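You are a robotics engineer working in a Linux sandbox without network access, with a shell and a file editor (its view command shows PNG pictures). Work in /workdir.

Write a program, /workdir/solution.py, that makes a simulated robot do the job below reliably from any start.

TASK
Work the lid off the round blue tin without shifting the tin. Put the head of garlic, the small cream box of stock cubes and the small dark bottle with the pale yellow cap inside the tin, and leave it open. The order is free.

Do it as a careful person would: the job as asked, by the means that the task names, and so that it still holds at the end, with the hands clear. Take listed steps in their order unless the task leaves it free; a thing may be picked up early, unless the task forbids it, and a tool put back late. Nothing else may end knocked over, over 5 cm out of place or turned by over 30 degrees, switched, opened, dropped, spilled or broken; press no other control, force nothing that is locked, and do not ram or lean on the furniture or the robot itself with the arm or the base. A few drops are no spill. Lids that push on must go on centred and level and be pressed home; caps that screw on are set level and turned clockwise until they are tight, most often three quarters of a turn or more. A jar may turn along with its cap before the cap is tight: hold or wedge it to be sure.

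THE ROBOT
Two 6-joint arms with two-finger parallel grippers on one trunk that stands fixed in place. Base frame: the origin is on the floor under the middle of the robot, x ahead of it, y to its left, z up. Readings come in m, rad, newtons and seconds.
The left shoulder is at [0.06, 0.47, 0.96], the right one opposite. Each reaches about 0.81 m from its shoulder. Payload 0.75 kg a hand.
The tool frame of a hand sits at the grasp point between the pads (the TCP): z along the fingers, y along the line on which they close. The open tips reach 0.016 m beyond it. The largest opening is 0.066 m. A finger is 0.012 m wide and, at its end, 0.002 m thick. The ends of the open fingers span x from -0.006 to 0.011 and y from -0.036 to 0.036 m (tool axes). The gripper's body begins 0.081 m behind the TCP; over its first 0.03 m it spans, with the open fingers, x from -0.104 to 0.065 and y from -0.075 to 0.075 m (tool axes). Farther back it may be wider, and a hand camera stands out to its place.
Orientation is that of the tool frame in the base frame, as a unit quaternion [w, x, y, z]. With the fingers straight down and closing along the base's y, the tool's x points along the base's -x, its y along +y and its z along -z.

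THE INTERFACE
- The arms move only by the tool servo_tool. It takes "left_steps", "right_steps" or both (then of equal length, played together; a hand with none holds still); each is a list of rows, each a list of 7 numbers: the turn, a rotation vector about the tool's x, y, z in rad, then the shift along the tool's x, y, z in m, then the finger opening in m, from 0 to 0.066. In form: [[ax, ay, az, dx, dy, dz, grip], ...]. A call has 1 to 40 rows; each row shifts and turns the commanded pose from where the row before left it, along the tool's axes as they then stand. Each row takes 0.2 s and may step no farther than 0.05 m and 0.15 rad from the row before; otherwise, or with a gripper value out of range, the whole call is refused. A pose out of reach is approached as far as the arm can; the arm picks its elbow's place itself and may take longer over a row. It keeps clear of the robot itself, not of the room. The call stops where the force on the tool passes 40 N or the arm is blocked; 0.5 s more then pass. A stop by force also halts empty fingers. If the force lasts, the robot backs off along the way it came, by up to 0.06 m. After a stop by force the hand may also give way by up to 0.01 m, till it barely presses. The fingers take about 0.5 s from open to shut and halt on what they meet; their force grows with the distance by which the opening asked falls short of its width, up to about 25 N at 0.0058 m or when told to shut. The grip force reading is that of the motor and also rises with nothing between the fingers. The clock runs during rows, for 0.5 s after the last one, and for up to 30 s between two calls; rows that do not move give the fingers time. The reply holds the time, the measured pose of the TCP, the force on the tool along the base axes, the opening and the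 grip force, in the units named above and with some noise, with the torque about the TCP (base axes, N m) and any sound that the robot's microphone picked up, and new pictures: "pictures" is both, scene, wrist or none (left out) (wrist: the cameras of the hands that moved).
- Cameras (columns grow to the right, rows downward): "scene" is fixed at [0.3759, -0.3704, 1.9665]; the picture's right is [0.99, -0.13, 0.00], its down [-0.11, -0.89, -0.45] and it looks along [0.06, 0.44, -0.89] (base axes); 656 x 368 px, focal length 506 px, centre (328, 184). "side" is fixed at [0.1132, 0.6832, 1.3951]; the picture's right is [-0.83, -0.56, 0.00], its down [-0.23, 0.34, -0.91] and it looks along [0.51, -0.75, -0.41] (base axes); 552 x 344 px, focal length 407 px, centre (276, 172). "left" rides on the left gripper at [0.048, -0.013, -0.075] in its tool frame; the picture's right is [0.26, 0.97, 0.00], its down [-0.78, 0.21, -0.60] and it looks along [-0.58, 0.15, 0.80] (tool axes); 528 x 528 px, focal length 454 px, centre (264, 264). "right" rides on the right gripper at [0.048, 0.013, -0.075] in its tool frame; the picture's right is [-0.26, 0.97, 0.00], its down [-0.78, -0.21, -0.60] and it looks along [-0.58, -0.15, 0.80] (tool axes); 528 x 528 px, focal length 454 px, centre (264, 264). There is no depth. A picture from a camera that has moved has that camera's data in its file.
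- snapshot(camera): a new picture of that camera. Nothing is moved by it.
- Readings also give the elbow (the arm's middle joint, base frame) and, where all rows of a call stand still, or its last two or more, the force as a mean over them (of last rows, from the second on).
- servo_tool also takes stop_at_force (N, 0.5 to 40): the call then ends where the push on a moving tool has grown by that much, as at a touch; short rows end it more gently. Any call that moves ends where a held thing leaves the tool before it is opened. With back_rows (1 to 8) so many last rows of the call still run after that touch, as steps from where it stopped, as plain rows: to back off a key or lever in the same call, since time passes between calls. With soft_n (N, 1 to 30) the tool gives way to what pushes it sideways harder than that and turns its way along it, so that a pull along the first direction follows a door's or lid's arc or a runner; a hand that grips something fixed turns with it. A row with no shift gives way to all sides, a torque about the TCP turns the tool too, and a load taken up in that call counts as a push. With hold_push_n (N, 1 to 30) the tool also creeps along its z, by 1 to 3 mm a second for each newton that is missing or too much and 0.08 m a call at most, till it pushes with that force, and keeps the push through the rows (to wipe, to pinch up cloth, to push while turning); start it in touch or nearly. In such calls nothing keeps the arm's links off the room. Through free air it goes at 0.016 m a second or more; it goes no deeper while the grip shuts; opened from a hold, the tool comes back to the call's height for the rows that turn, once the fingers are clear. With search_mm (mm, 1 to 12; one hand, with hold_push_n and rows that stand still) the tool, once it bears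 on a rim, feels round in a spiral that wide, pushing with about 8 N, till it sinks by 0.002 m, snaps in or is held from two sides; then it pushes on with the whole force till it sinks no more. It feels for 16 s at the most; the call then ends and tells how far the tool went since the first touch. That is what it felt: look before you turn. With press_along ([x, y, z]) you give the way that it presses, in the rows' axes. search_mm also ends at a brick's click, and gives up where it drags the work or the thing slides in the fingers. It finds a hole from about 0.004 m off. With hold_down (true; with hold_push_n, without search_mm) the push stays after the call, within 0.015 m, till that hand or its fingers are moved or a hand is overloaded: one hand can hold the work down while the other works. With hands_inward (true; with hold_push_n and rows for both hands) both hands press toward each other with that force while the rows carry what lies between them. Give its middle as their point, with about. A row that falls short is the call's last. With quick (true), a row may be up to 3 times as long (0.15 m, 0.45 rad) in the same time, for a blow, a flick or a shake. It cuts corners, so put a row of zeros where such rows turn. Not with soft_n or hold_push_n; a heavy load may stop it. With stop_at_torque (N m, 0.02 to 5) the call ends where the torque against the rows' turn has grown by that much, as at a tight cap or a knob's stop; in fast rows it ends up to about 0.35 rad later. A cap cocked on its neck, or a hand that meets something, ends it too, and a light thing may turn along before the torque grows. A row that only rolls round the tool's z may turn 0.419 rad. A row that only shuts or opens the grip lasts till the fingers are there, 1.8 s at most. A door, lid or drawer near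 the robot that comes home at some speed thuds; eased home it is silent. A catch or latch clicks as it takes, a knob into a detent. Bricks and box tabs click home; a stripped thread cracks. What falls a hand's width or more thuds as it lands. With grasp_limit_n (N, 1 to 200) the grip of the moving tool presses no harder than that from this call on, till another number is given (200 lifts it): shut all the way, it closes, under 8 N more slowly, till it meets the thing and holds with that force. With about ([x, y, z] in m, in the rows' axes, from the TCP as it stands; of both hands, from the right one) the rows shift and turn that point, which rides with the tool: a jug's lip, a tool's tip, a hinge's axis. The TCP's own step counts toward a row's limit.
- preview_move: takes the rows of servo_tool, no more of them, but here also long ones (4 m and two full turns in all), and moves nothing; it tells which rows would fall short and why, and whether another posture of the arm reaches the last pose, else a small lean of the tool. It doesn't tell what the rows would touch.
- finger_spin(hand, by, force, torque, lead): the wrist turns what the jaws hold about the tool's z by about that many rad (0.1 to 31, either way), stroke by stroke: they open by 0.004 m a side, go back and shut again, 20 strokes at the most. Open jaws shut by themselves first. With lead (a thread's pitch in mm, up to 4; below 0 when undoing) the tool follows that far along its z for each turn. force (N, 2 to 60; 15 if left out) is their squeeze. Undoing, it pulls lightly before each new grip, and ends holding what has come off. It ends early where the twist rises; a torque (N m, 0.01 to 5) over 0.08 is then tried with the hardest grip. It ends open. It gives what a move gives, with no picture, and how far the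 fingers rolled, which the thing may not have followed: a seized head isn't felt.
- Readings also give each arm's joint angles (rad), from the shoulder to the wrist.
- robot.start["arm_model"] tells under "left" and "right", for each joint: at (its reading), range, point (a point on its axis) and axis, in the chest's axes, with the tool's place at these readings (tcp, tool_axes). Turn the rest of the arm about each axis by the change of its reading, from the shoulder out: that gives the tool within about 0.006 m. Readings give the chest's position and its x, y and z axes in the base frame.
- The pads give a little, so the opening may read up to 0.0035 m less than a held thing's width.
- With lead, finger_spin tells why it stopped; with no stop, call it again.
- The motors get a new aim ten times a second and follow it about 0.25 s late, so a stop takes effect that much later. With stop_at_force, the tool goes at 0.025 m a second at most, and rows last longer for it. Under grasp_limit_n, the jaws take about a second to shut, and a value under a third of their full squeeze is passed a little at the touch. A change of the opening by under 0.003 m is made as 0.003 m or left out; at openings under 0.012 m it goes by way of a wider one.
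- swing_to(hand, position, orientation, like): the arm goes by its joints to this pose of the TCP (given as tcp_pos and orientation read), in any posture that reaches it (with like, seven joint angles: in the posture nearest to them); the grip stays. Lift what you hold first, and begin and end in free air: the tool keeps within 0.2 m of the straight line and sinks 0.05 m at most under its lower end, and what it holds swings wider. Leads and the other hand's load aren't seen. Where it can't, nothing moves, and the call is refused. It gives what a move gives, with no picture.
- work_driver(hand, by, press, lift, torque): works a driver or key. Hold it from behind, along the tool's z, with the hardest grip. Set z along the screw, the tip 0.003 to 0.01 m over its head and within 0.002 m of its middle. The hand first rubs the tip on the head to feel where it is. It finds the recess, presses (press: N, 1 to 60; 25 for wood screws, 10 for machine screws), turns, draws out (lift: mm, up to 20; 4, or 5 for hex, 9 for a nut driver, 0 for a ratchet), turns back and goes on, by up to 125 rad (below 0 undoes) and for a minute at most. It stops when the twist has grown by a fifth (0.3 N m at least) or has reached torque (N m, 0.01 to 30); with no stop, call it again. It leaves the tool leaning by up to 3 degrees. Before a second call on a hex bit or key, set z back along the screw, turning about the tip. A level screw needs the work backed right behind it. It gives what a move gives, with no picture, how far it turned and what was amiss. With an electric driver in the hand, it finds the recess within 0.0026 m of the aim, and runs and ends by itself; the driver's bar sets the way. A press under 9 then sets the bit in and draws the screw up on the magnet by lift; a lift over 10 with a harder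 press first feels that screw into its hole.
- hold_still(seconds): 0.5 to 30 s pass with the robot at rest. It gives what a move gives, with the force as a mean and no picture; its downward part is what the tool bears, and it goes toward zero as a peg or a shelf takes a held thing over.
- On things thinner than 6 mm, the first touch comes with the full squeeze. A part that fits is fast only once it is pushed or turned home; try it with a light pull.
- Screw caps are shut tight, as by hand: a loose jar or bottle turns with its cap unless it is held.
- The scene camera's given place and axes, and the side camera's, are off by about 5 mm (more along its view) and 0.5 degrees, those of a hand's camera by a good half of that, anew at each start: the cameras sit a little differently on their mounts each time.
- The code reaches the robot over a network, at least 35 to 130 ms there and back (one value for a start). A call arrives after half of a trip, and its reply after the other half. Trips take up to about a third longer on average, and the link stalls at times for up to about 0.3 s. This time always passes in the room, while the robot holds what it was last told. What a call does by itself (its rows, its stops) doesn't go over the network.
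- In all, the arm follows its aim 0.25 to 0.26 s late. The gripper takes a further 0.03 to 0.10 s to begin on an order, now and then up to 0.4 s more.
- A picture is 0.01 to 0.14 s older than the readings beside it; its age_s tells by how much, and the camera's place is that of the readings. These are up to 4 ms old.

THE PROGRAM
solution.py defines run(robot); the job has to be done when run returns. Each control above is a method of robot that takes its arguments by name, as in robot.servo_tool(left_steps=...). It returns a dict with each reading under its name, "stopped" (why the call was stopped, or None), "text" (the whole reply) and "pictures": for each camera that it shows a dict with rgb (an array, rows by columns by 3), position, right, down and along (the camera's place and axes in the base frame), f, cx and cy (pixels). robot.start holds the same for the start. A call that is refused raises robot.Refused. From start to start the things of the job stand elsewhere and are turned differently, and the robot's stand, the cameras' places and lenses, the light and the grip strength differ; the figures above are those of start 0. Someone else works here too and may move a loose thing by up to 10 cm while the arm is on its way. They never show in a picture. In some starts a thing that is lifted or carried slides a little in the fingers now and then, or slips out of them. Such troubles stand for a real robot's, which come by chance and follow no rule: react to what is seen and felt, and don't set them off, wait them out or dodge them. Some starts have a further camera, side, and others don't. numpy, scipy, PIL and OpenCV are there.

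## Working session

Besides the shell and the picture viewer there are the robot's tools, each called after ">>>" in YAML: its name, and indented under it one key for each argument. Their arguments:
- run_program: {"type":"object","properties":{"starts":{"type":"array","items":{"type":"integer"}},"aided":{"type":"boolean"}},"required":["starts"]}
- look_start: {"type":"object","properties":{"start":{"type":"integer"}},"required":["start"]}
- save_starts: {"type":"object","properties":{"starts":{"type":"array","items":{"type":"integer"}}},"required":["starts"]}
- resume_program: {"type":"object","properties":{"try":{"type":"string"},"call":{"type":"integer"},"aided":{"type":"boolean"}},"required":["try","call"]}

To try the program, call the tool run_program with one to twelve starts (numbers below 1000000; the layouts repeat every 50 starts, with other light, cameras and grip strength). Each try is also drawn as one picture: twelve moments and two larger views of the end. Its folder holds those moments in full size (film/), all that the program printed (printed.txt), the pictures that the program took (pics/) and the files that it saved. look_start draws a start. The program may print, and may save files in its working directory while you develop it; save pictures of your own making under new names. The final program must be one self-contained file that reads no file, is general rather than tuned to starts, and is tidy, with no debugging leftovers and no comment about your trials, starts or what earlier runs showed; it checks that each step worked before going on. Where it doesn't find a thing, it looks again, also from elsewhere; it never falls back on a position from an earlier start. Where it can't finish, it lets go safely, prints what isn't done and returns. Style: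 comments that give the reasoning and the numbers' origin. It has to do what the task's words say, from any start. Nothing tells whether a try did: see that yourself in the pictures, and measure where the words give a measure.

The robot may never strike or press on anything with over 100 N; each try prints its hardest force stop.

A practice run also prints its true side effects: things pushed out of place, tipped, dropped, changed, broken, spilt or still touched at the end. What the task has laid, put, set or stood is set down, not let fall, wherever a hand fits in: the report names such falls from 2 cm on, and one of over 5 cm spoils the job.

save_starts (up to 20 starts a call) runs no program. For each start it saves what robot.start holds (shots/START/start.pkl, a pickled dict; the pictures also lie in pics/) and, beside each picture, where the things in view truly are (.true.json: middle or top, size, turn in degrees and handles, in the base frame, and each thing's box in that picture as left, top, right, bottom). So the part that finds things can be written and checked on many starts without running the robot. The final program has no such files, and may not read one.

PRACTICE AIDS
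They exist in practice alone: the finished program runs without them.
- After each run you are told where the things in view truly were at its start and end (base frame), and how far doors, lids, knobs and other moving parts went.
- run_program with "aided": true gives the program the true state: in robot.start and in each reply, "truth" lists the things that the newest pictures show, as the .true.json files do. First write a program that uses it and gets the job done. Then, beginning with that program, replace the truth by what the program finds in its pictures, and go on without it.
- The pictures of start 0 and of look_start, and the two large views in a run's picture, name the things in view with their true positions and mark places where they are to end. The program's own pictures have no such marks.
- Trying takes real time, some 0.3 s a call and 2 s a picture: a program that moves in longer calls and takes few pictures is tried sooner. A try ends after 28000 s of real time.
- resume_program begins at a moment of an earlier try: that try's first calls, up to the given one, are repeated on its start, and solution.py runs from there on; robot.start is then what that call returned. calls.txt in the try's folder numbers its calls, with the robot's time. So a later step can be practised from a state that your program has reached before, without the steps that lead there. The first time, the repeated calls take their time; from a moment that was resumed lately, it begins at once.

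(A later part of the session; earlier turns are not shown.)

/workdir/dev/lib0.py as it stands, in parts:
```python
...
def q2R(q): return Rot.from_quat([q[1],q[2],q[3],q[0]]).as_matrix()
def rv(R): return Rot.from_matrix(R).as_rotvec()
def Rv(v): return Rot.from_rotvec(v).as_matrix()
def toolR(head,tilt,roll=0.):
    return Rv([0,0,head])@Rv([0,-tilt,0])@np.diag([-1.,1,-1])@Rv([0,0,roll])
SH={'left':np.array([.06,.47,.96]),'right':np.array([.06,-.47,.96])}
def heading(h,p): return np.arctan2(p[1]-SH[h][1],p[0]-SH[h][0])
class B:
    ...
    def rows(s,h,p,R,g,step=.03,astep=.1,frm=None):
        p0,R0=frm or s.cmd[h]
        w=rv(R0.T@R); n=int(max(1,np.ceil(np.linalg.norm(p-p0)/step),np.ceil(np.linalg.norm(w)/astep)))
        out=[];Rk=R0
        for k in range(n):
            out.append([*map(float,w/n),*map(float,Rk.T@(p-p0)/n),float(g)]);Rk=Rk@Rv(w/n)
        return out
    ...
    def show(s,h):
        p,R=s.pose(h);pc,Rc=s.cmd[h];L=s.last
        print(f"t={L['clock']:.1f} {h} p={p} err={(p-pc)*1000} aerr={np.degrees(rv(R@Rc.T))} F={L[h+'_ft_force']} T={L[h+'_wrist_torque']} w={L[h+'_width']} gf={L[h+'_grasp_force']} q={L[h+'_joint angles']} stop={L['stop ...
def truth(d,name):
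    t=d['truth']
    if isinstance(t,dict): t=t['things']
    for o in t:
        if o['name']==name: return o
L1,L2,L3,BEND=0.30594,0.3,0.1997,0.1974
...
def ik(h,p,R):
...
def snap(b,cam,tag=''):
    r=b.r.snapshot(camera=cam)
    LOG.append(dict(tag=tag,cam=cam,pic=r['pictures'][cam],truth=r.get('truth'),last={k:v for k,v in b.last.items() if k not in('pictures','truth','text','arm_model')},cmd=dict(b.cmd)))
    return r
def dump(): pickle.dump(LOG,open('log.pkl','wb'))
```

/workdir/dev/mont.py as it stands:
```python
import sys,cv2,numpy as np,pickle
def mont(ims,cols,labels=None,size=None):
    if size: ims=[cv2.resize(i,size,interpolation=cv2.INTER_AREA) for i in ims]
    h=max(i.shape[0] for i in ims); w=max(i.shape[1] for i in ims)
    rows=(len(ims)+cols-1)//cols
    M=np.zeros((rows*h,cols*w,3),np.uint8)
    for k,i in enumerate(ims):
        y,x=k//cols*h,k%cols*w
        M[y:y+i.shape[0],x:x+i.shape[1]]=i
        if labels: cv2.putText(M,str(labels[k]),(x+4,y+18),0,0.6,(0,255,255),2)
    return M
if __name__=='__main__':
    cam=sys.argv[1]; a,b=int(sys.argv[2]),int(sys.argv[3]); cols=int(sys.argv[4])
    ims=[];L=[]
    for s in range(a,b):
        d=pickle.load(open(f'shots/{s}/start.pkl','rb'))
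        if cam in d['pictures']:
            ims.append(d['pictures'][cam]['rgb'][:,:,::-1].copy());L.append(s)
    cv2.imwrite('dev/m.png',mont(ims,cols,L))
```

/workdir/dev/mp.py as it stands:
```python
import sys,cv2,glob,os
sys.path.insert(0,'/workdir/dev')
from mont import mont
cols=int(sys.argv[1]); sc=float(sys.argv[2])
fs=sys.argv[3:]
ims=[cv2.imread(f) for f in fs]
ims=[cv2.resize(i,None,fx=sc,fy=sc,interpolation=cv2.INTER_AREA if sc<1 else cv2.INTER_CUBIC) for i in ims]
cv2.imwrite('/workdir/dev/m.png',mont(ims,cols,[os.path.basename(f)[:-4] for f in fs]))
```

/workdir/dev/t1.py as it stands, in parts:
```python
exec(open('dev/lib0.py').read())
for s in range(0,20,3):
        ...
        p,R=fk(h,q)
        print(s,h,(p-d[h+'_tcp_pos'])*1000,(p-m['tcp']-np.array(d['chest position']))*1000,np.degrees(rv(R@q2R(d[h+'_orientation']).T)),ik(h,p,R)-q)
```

>>> run_program:
  starts: [3]

```text
start 3: the program ran to its end; ended at 27 s after 13 calls; force stops 0; side effects: none; picture: runs/005_start3/film.png
truly, at the start (base frame, m): biscuit tin middle [0.49, -0.07, 0.952], turned -90.0 degrees; bottle of vanilla essence middle [0.659, 0.102, 0.965], turned 124.0 degrees; head of garlic middle [0.371, -0.268, 0.933], turned -132.0 degrees; box of stock cubes middle [0.587, 0.183, 0.935], turned 137.0 degrees; lid middle [0.49, -0.07, 0.998], turned -90.0 degrees
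truly, at the end (base frame, m): biscuit tin middle [0.49, -0.07, 0.952], turned -90.0 degrees; bottle of vanilla essence middle [0.659, 0.102, 0.965], turned 124.0 degrees; head of garlic middle [0.371, -0.268, 0.933], turned -132.0 degrees; box of stock cubes middle [0.587, 0.183, 0.935], turned 137.0 degrees; lid middle [0.49, -0.07, 0.998], turned -90.0 degrees; rice cooker lever middle [0.533, -0.462, 0.974], slid to -0.0 (shut 0.0, open 0.016); jar of honey middle [0.73, -0.11, 0.962], turned -75.0 degrees; cumin jar middle [0.73, -0.03, 0.955], turned -75.0 degrees; rice cooker lid middle [0.69, -0.44, 1.135], turned -90.0 degrees
truly, parts that move: rice cooker lever slides from 0 (shut) to 16 (open) mm: -0 at the start, -0 to -0 on the way, -0 at the end
t=3.8 left p=[0.2984 0.1241 1.2144] err=[-1.6  4.1 -5.6] aerr=[ 1.247  -0.0957  0.3398] F=[-7.0, 8.7, -8.8] T=[0.33, 0.13, -0.16] w=0.066 gf=0.0 q=[0.773, -0.25, 0.0, 1.585, 0.497, 1.019, -0.632] stop=None
t=5.3 right p=[ 0.3625 -0.1455  1.1678] err=[-37.5   4.5   7.8] aerr=[ 0.1476 -0.2095 -4.559 ] F=[-16.7, -16.8, -17.6] T=[0.38, -0.29, 0.03] w=0.03 gf=0.0 q=[0.82, 0.518, 0.0, 0.424, 0.0, 2.196, 0.6] stop=None
t=8.0 right p=[ 0.3633 -0.1446  1.1643] err=[-36.7   5.4   4.3] aerr=[-0.0195  0.2555 -4.6494] F=[-0.2, -0.5, -0.1] T=[0.02, -0.12, -0.12] w=0.03 gf=0.1 q=[0.819, 0.517, 0.0, 0.44, 0.005, 2.187, -0.178] stop=None
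t=10.6 right p=[ 0.3628 -0.1454  1.1665] err=[-37.2   4.6   6.5] aerr=[ 0.1362  0.1845 -4.5522] F=[5.6, 7.7, 9.9] T=[-0.31, 0.24, -0.09] w=0.03 gf=0.1 q=[0.819, 0.518, 0.0, 0.429, 0.003, 2.194, -0.972] stop=None
t=18.1 right p=[ 0.3635 -0.1453  1.1655] err=[-36.5   4.7   5.5] aerr=[ 0.068   0.0923 -4.1603] F=[2.8, 3.5, 5.4] T=[-0.27, 0.16, 0.04] w=0.03 gf=0.0 q=[0.819, 0.518, 0.0, 0.433, 0.003, 2.19, 2.161] stop=None
t=20.8 right p=[ 0.3633 -0.1453  1.1662] err=[-36.7   4.7   6.2] aerr=[ 0.1386  0.0841 -4.6564] F=[-5.2, -5.6, -5.4] T=[0.01, -0.15, -0.09] w=0.03 gf=0.0 q=[0.819, 0.518, 0.0, 0.428, 0.003, 2.194, 1.379] stop=None
t=26.7 right p=[ 0.3642 -0.1444  1.1639] err=[-35.8   5.6   3.9] aerr=[ 0.0439  0.2526 -4.3911] F=[-5.0, -4.0, -5.5] T=[0.02, -0.11, -0.1] w=0.066 gf=0.0 q=[0.819, 0.524, 0.0, 0.431, 0.003, 2.19, -0.974] stop=None
```

```bash
cd /workdir; d=$(ls -d runs/* | tail -1); python3 dev/mp.py 3 1.2 $(ls $d/pics/*_left.png | tail -6)
```

```text
(no output)
```

View /workdir/dev/m.png

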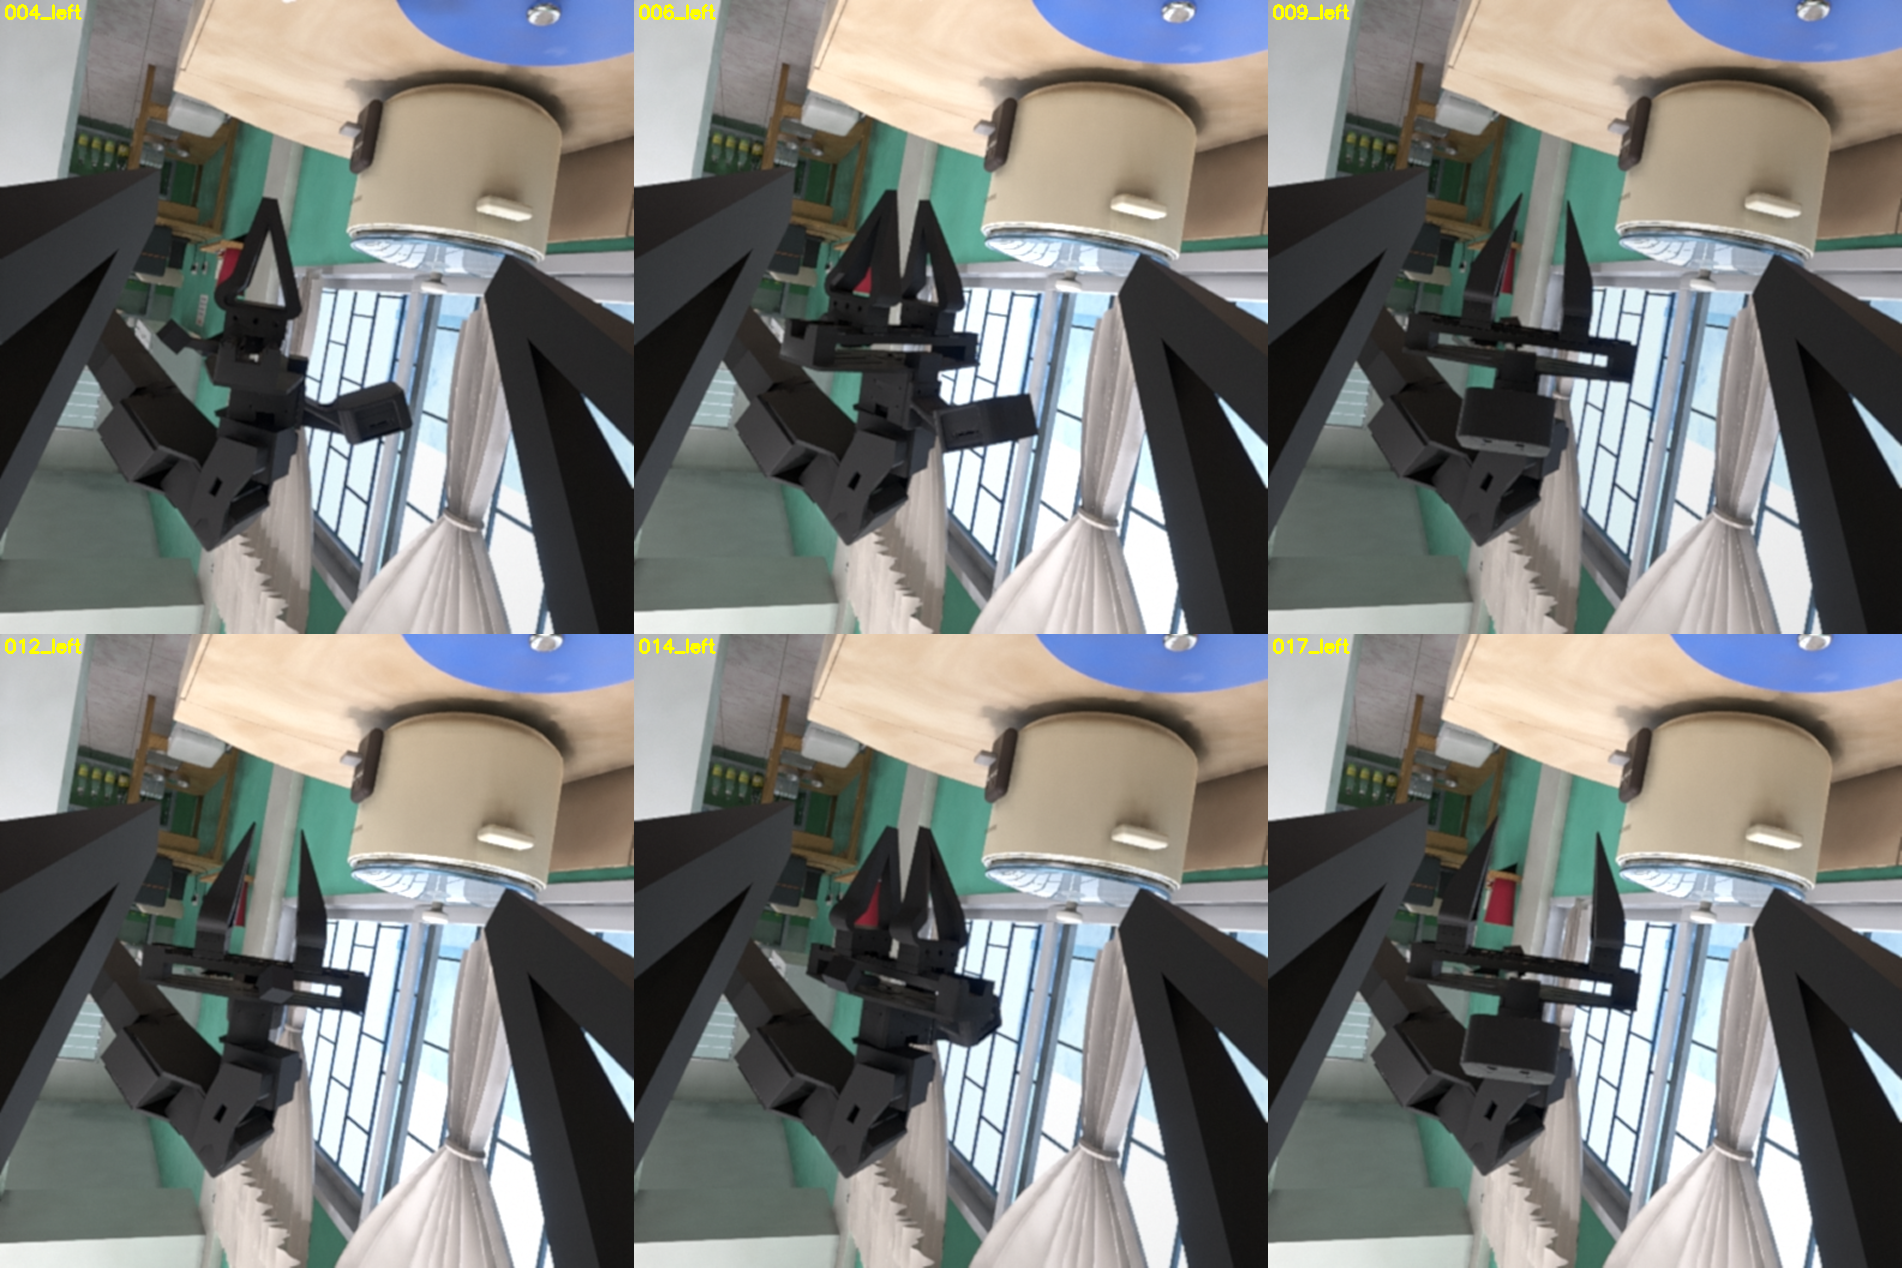

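```bash
cd /workdir; cat > dev/t2.py <<'E'
exec(open('dev/lib0.py').read())
from mont import mont
L=pickle.load(open('runs/005_start3/log.pkl','rb'))
def proj(c,P):
    d=np.asarray(P)-c['position']; z=d@c['along']
    return np.stack([c['cx']+c['f']*(d@c['right'])/z,c['cy']+c['f']*(d@c['down'])/z],-1)
out=[]
for i,ax,tip in ((0,0,(225,165)),(3,1,(231,160))):
    e=L[i];c=e['pic'];p=np.array(e['last']['right_tcp_pos']);R=q2R(e['last']['right_orientation'])
    u,v=np.meshgrid(np.arange(-120,120,.3),np.arange(-220,40,.3))
    P=p+u[...,None]/1000*R[:,ax]+v[...,None]/1000*R[:,2]
    uv=proj(c,P).astype(np.float32)
    uv+=np.array(tip)-proj(c,p+0.016*R[:,2])
    im=cv2.remap((255*(c['rgb'][:,:,::-1]/255.)**.5).astype(np.uint8),uv[...,0],uv[...,1],cv2.INTER_CUBIC)
    for k in range(-120,120,20):
        x=int((k+120)/.3);cv2.line(im,(x,0),(x,2000),(0,255,255),1);cv2.putText(im,str(k),(x,12),0,.45,(0,0,255),1)
    for k in range(-220,40,20):
        y=int((k+220)/.3);cv2.line(im,(0,y),(2000,y),(0,255,255),1);cv2.putText(im,str(k),(0,y),0,.45,(0,0,255),1)
    out.append(im)
cv2.imwrite('dev/m.png',mont(out,2))
E
PYTHONPATH=dev python3 dev/t2.py
```

```text
Traceback (most recent call last):
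  File "/workdir/dev/t2.py", line 1, in <module>
    exec(open('dev/lib0.py').read())
    ~~~~^^^^^^^^^^^^^^^^^^^^^^^^^^^^
  File "<string>", line 1, in <module>
ModuleNotFoundError: No module named 'cv2'
```

View /workdir/dev/m.png

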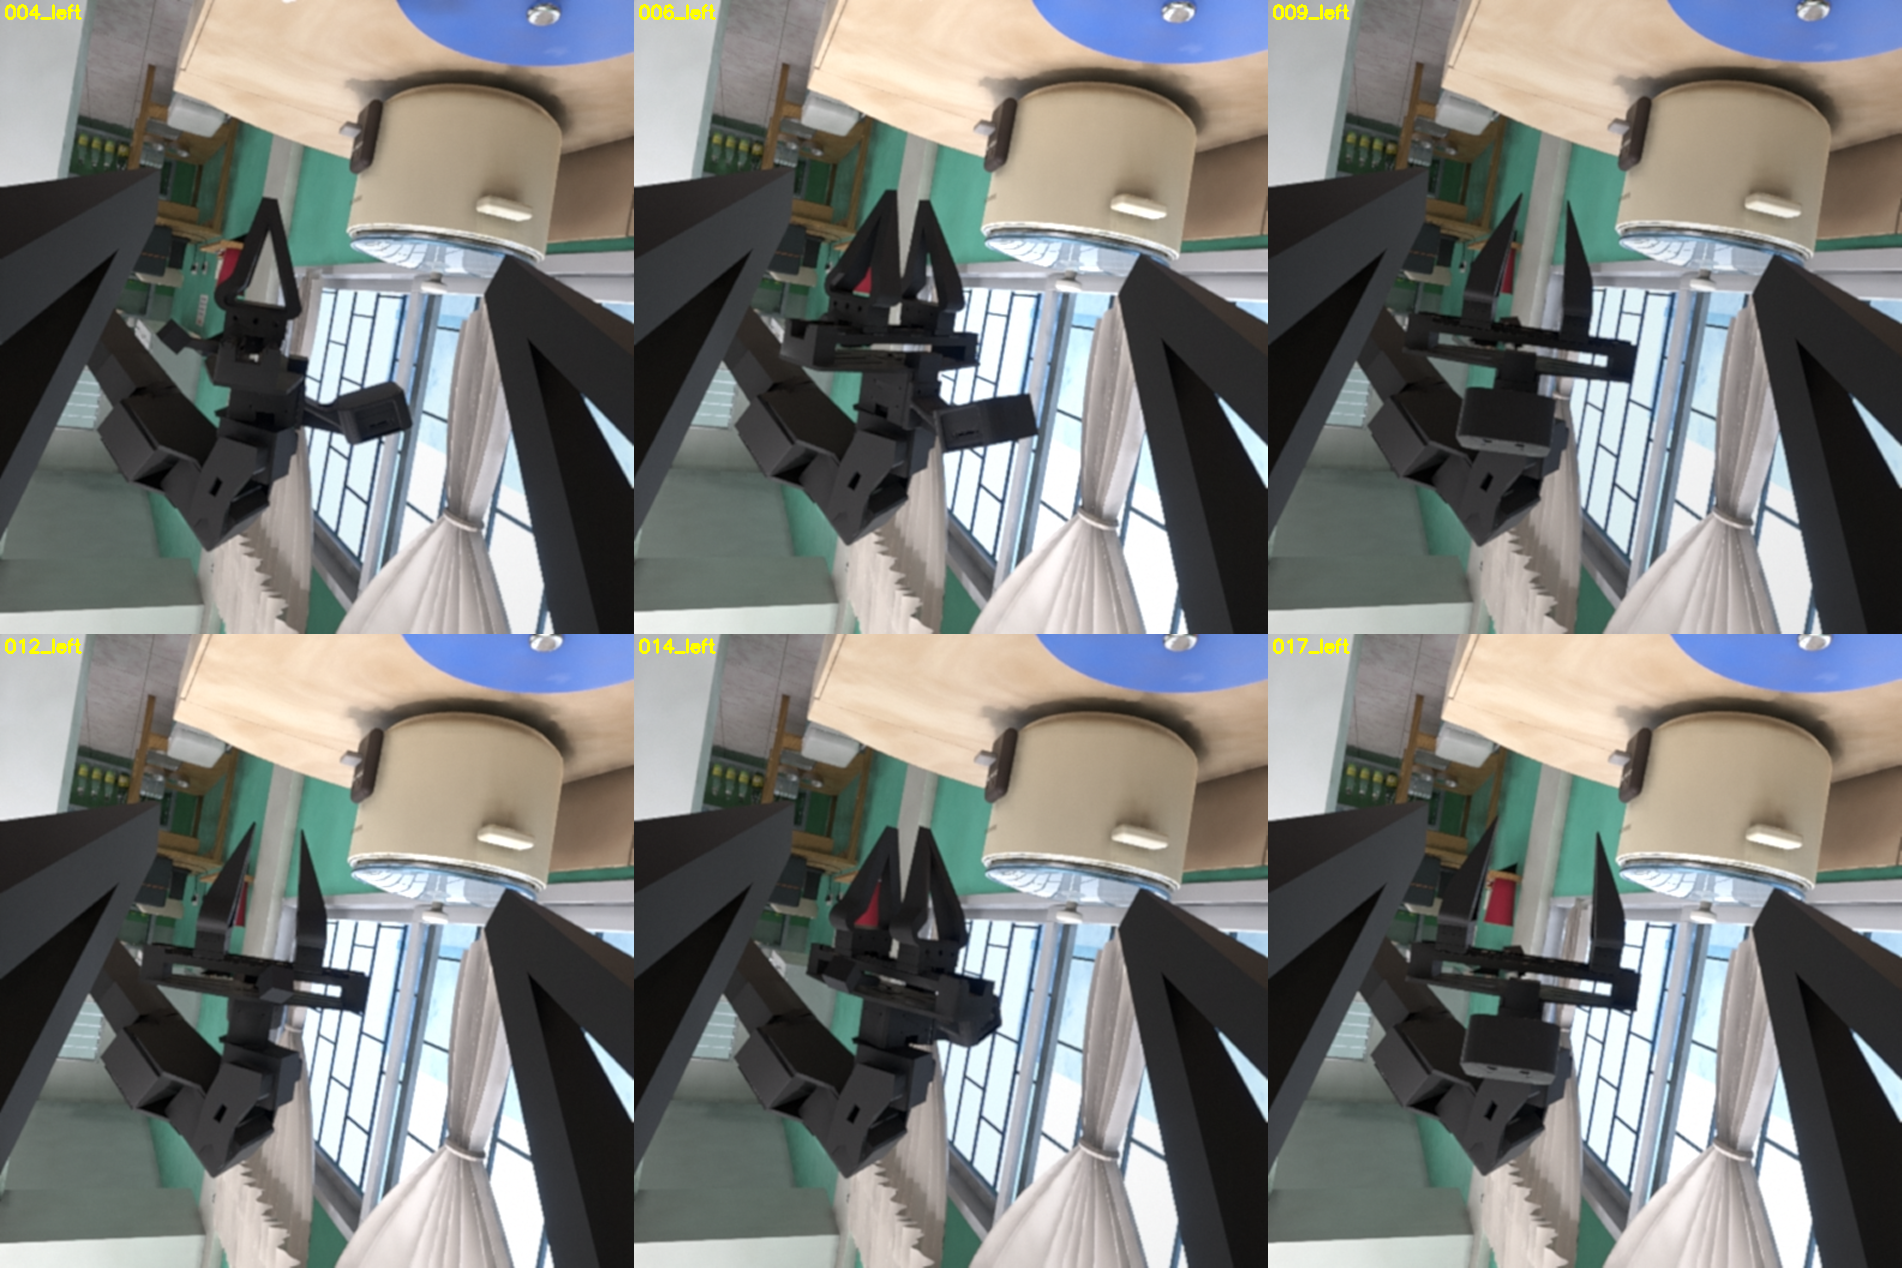

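```bash
cd /workdir; python3 dev/t2.py && echo ok
```

```text
ok
```

View /workdir/dev/m.png

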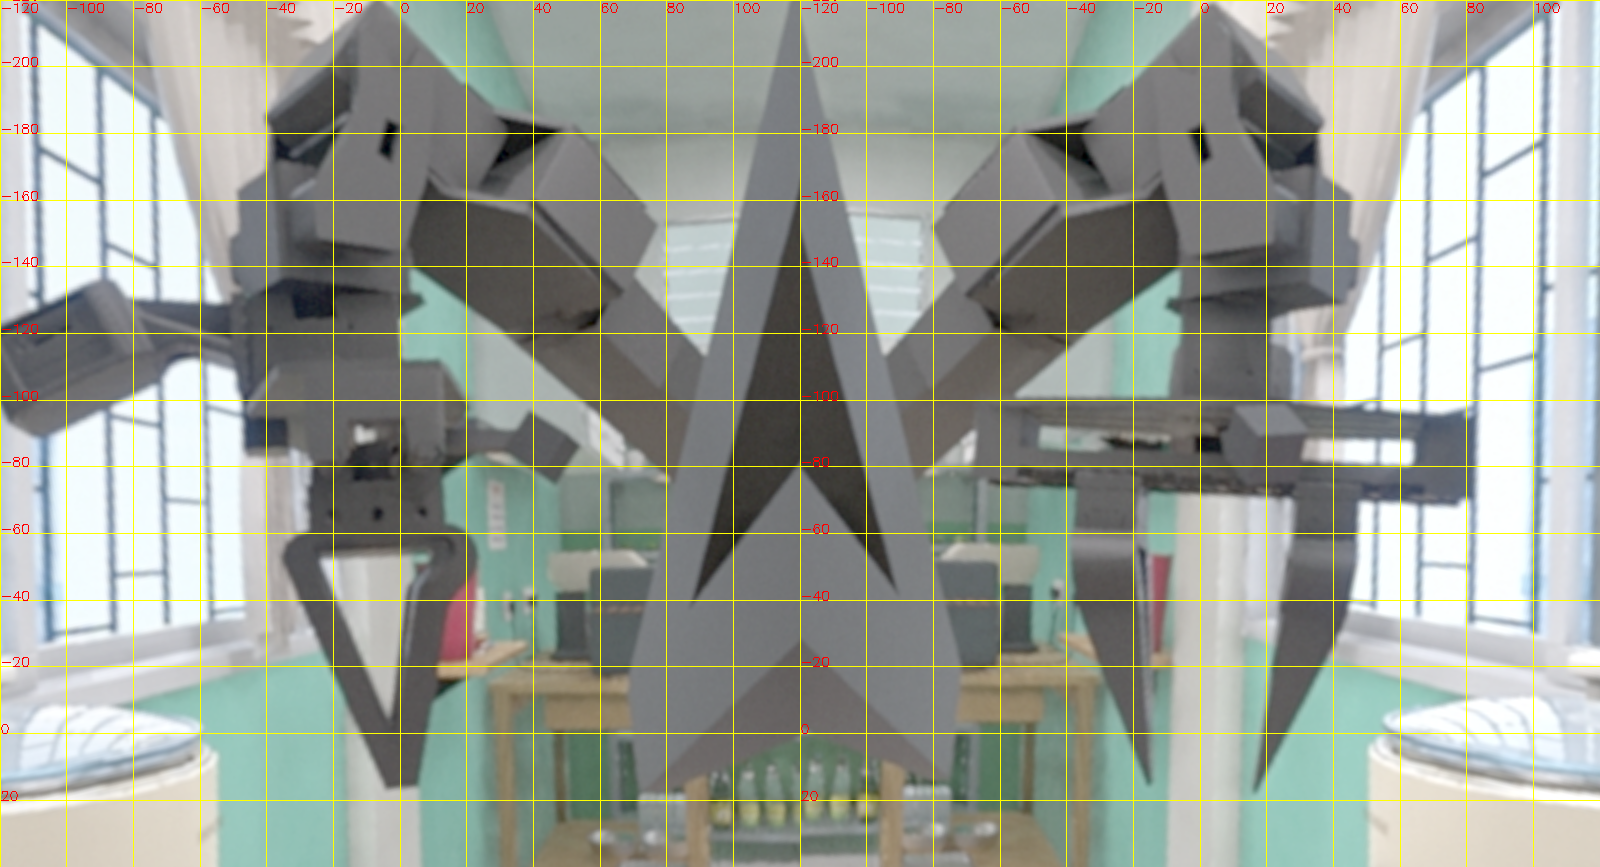

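```bash
cd /workdir; cat >> dev/lib0.py <<'E'
def ok(h,p,R):
    w=p-R[:,2]*L3-SH[h]
    if np.linalg.norm(w)>0.598: return False
    q=ik(h,p,R)
    return q[4]<2.12 and abs(q[5])<2.9 and abs(q[3])<2.9
def lean(h,p,R):
    a=heading(h,p); ax=np.array([np.sin(a),-np.cos(a),0])
    for t in np.arange(0,1.4,0.01):
        Rt=Rv(ax*t)@R
        if ok(h,p,Rt): return Rt
    return R
def path(b,h,pts,g=None,step=0.03):
    if g is None: g=b.grip[h]
    b.grip[h]=g
    p0,R0=b.cmd[h]; rows=[]; cur=(p0,R0)
    for p,R in pts:
        p=np.array(p,float); w=rv(R0.T@R)
        n=int(max(1,np.ceil(np.linalg.norm(p-p0)/step),np.ceil(np.linalg.norm(w)/0.1)))
        for k in range(1,n+1):
            pk=p0+(p-p0)*k/n; Rk=lean(h,pk,R0@Rv(w*k/n))
            rows+=b.rows(h,pk,Rk,g,0.045,0.14,frm=cur); cur=(pk,Rk)
        p0,R0=cur
    rows+=[[0,0,0,0,0,0,g]]
    for i in range(0,len(rows),40): b.last=b.r.servo_tool(**{h+'_steps':rows[i:i+40]})
    b.cmd[h]=cur
    if b.last['stopped']: b.show(h)
def mintilt(h,p,head,lo=5):
    for t in range(lo,80,2):
        if ok(h,p,toolR(head,np.radians(t))): return np.radians(t)
    return np.radians(75)
E
cat dev/lib0.py > solution.py; cat >> solution.py <<'E'
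def run(robot):
    b=B(robot)
    park={'left':np.array([0.27,0.52,1.17]),'right':np.array([0.27,-0.52,1.17])}
    for h in SH: path(b,h,[(park[h],toolR(heading(h,park[h]),0))])
    snap(b,'scene','park'); snap(b,'left','park'); snap(b,'right','park')
    T=lambda n:truth(robot.start,n)
    tin=np.array(T('biscuit tin')['centre']); knob=np.array([tin[0],tin[1],1.01])
    def series(h,name,c,R,ds):
        pre=c-R[:,2]*0.10+R[:,0]*0.05
        up=pre.copy(); up[2]=max(pre[2],1.10)
        cur=b.cmd[h][0].copy(); cur[2]=max(cur[2],1.10)
        path(b,h,[(cur,b.cmd[h][1]),(up,R),(pre,R)]); snap(b,h,name+' look')
        for d in ds:
            path(b,h,[(c-R[:,2]*d,R)],step=0.015); snap(b,h,f'{name} {d}')
        path(b,h,[(c-R[:,2]*0.07,R)])
    for h in SH:
        hd=heading(h,knob)
        for t,dh in ((10,0),(35,0),(20,0.6),(20,-0.6)):
            R=toolR(hd+dh,np.radians(t)); p=knob-R[:,2]*0.16+R[:,0]*0.09
            path(b,h,[(p,R)]); snap(b,h,'tin far')
        if h=='left':
            series(h,'knob',knob,toolR(hd,mintilt(h,knob+[0,0,.05],hd,15)),(0.06,0.035))
            o=T('box of stock cubes'); c=np.array(o['centre'])+[0,0,0.022]; hd=heading(h,c)
            y=hd+(np.radians(o['yaw'])-hd+np.pi/2)%np.pi-np.pi/2
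            R=toolR(y,np.radians(15)); series(h,'box',c,lean(h,c+[0,0,0.03],R),(0.06,0.035))
            o=T('bottle of vanilla essence'); c=np.array(o['centre'])+[0,0,0.045]; hd=heading(h,c)
            series(h,'bottle',c,toolR(hd,mintilt(h,c+[0,0,.02],hd,35)),(0.07,0.04))
        else:
            o=T('head of garlic'); c=np.array(o['centre'])+[0,0,0.005]; hd=heading(h,c)
            series(h,'garlic',c,toolR(hd,np.radians(15)),(0.07,0.045))
        cur=b.cmd[h][0].copy(); cur[2]=max(cur[2],1.12)
        path(b,h,[(cur,b.cmd[h][1]),(park[h],toolR(heading(h,park[h]),0))])
    dump()
E
```

```text
(no output)
```

>>> run_program:
  starts: [0,1,2]
  aided: true

```text
start 0: the program ran to its end; ended at 69 s after 51 calls; force stops 0; side effects: none; picture: runs/006_start0/film.png
truly, at the start (base frame, m): biscuit tin middle [0.49, 0.03, 0.952], turned -90.0 degrees; bottle of vanilla essence middle [0.748, 0.17, 0.965], turned 18.0 degrees; head of garlic middle [0.371, -0.126, 0.933], turned 113.0 degrees; box of stock cubes middle [0.407, 0.257, 0.935], turned -114.0 degrees; lid middle [0.49, 0.03, 0.998], turned -90.0 degrees; rice cooker lever middle [0.533, -0.362, 0.974], slid to -0.0 (shut 0.0, open 0.016); rice cooker lid middle [0.69, -0.34, 1.135], turned -90.0 degrees; rice cooker pot middle [0.69, -0.34, 1.033], turned -90.0 degrees; rice cooker middle [0.684, -0.341, 1.005], turned -82.0 degrees
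truly, at the end (base frame, m): biscuit tin middle [0.49, 0.03, 0.952], turned -90.0 degrees; bottle of vanilla essence middle [0.748, 0.17, 0.965], turned 18.0 degrees; head of garlic middle [0.371, -0.126, 0.933], turned 113.0 degrees; box of stock cubes middle [0.407, 0.257, 0.935], turned -114.0 degrees; rice cooker lever middle [0.533, -0.362, 0.974], slid to -0.0 (shut 0.0, open 0.016)
truly, parts that move: rice cooker lever slides from 0 (shut) to 16 (open) mm: -0 at the start, -0 to -0 on the way, -0 at the end; third counter drawer slides from 0 (shut) to 370 (open) mm: 0 at the start, 0 to 0 on the way, 0 at the end; fourth counter drawer slides from 0 (shut) to 370 (open) mm: 0 at the start, 0 to 0 on the way, 0 at the end

start 1: the program ran to its end; ended at 64 s after 51 calls; force stops 0; side effects: none; picture: runs/006_start1/film.png
truly, at the start (base frame, m): biscuit tin middle [0.44, 0.08, 0.952], turned -90.0 degrees; bottle of vanilla essence middle [0.662, 0.217, 0.965], turned -179.0 degrees; head of garlic middle [0.357, -0.103, 0.933], turned 124.0 degrees; box of stock cubes middle [0.425, 0.311, 0.935], turned 15.0 degrees; lid middle [0.44, 0.08, 0.998], turned -90.0 degrees; rice cooker lever middle [0.483, -0.312, 0.974], slid to -0.0 (shut 0.0, open 0.016); rice cooker lid middle [0.64, -0.29, 1.135], turned -90.0 degrees; rice cooker pot middle [0.64, -0.29, 1.033], turned -90.0 degrees; rice cooker middle [0.634, -0.291, 1.005], turned -82.0 degrees
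truly, at the end (base frame, m): biscuit tin middle [0.44, 0.08, 0.952], turned -90.0 degrees; bottle of vanilla essence middle [0.662, 0.217, 0.965], turned -179.0 degrees; head of garlic middle [0.357, -0.103, 0.933], turned 124.0 degrees; box of stock cubes middle [0.425, 0.311, 0.935], turned 15.0 degrees; rice cooker lever middle [0.483, -0.312, 0.974], slid to -0.0 (shut 0.0, open 0.016); rice cooker lid middle [0.64, -0.29, 1.135], turned -90.0 degrees
truly, parts that move: rice cooker lever slides from 0 (shut) to 16 (open) mm: -0 at the start, -0 to -0 on the way, -0 at the end; third counter drawer slides from 0 (shut) to 370 (open) mm: 0 at the start, 0 to 0 on the way, 0 at the end; fourth counter drawer slides from 0 (shut) to 370 (open) mm: 0 at the start, 0 to 0 on the way, 0 at the end

start 2: the program ran to its end; ended at 69 s after 51 calls; force stops 0; side effects: none; picture: runs/006_start2/film.png
truly, at the start (base frame, m): biscuit tin middle [0.44, -0.12, 0.952], turned -90.0 degrees; bottle of vanilla essence middle [0.672, 0.048, 0.965], turned -104.0 degrees; head of garlic middle [0.32, -0.269, 0.933], turned 56.0 degrees; box of stock cubes middle [0.349, 0.181, 0.935], turned -135.0 degrees; lid middle [0.44, -0.12, 0.998], turned -90.0 degrees
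truly, at the end (base frame, m): biscuit tin middle [0.44, -0.12, 0.952], turned -90.0 degrees; bottle of vanilla essence middle [0.672, 0.048, 0.965], turned -104.0 degrees; head of garlic middle [0.32, -0.269, 0.933], turned 56.0 degrees; box of stock cubes middle [0.338, 0.124, 0.935], turned -134.0 degrees; rice cooker lever middle [0.483, -0.512, 0.974], slid to -0.0 (shut 0.0, open 0.016); rice cooker lid middle [0.64, -0.49, 1.135], turned -90.0 degrees; rice cooker pot middle [0.64, -0.49, 1.033], turned -90.0 degrees; rice cooker middle [0.634, -0.491, 1.005], turned -82.0 degrees
truly, parts that move: rice cooker lever slides from 0 (shut) to 16 (open) mm: -0 at the start, -0 to -0 on the way, -0 at the end; third counter drawer slides from 0 (shut) to 370 (open) mm: 0 at the start, 0 to 0 on the way, 0 at the end
```

```bash
cd /workdir; cat > dev/ml.py <<'E'
import sys,pickle,cv2
from mont import mont
# usage: ml.py cols scale filter run...
cols=int(sys.argv[1]); sc=float(sys.argv[2]); flt=sys.argv[3].split(',')
ims=[];lab=[]
for r in sys.argv[4:]:
    for i,e in enumerate(pickle.load(open(f'runs/{r}/log.pkl','rb'))):
        if any(f in e['tag']+' '+e['cam'] for f in flt):
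            ims.append(cv2.resize(e['pic']['rgb'][:,:,::-1],None,fx=sc,fy=sc,interpolation=cv2.INTER_AREA)); lab.append(f"{r.split('start')[1]}:{i} {e['tag']} {e['cam'][0]}")
cv2.imwrite('dev/m.png',mont(ims,cols,lab))
print(len(ims))
E
python3 dev/ml.py 6 0.55 '' 006_start2
```

```text
23
```

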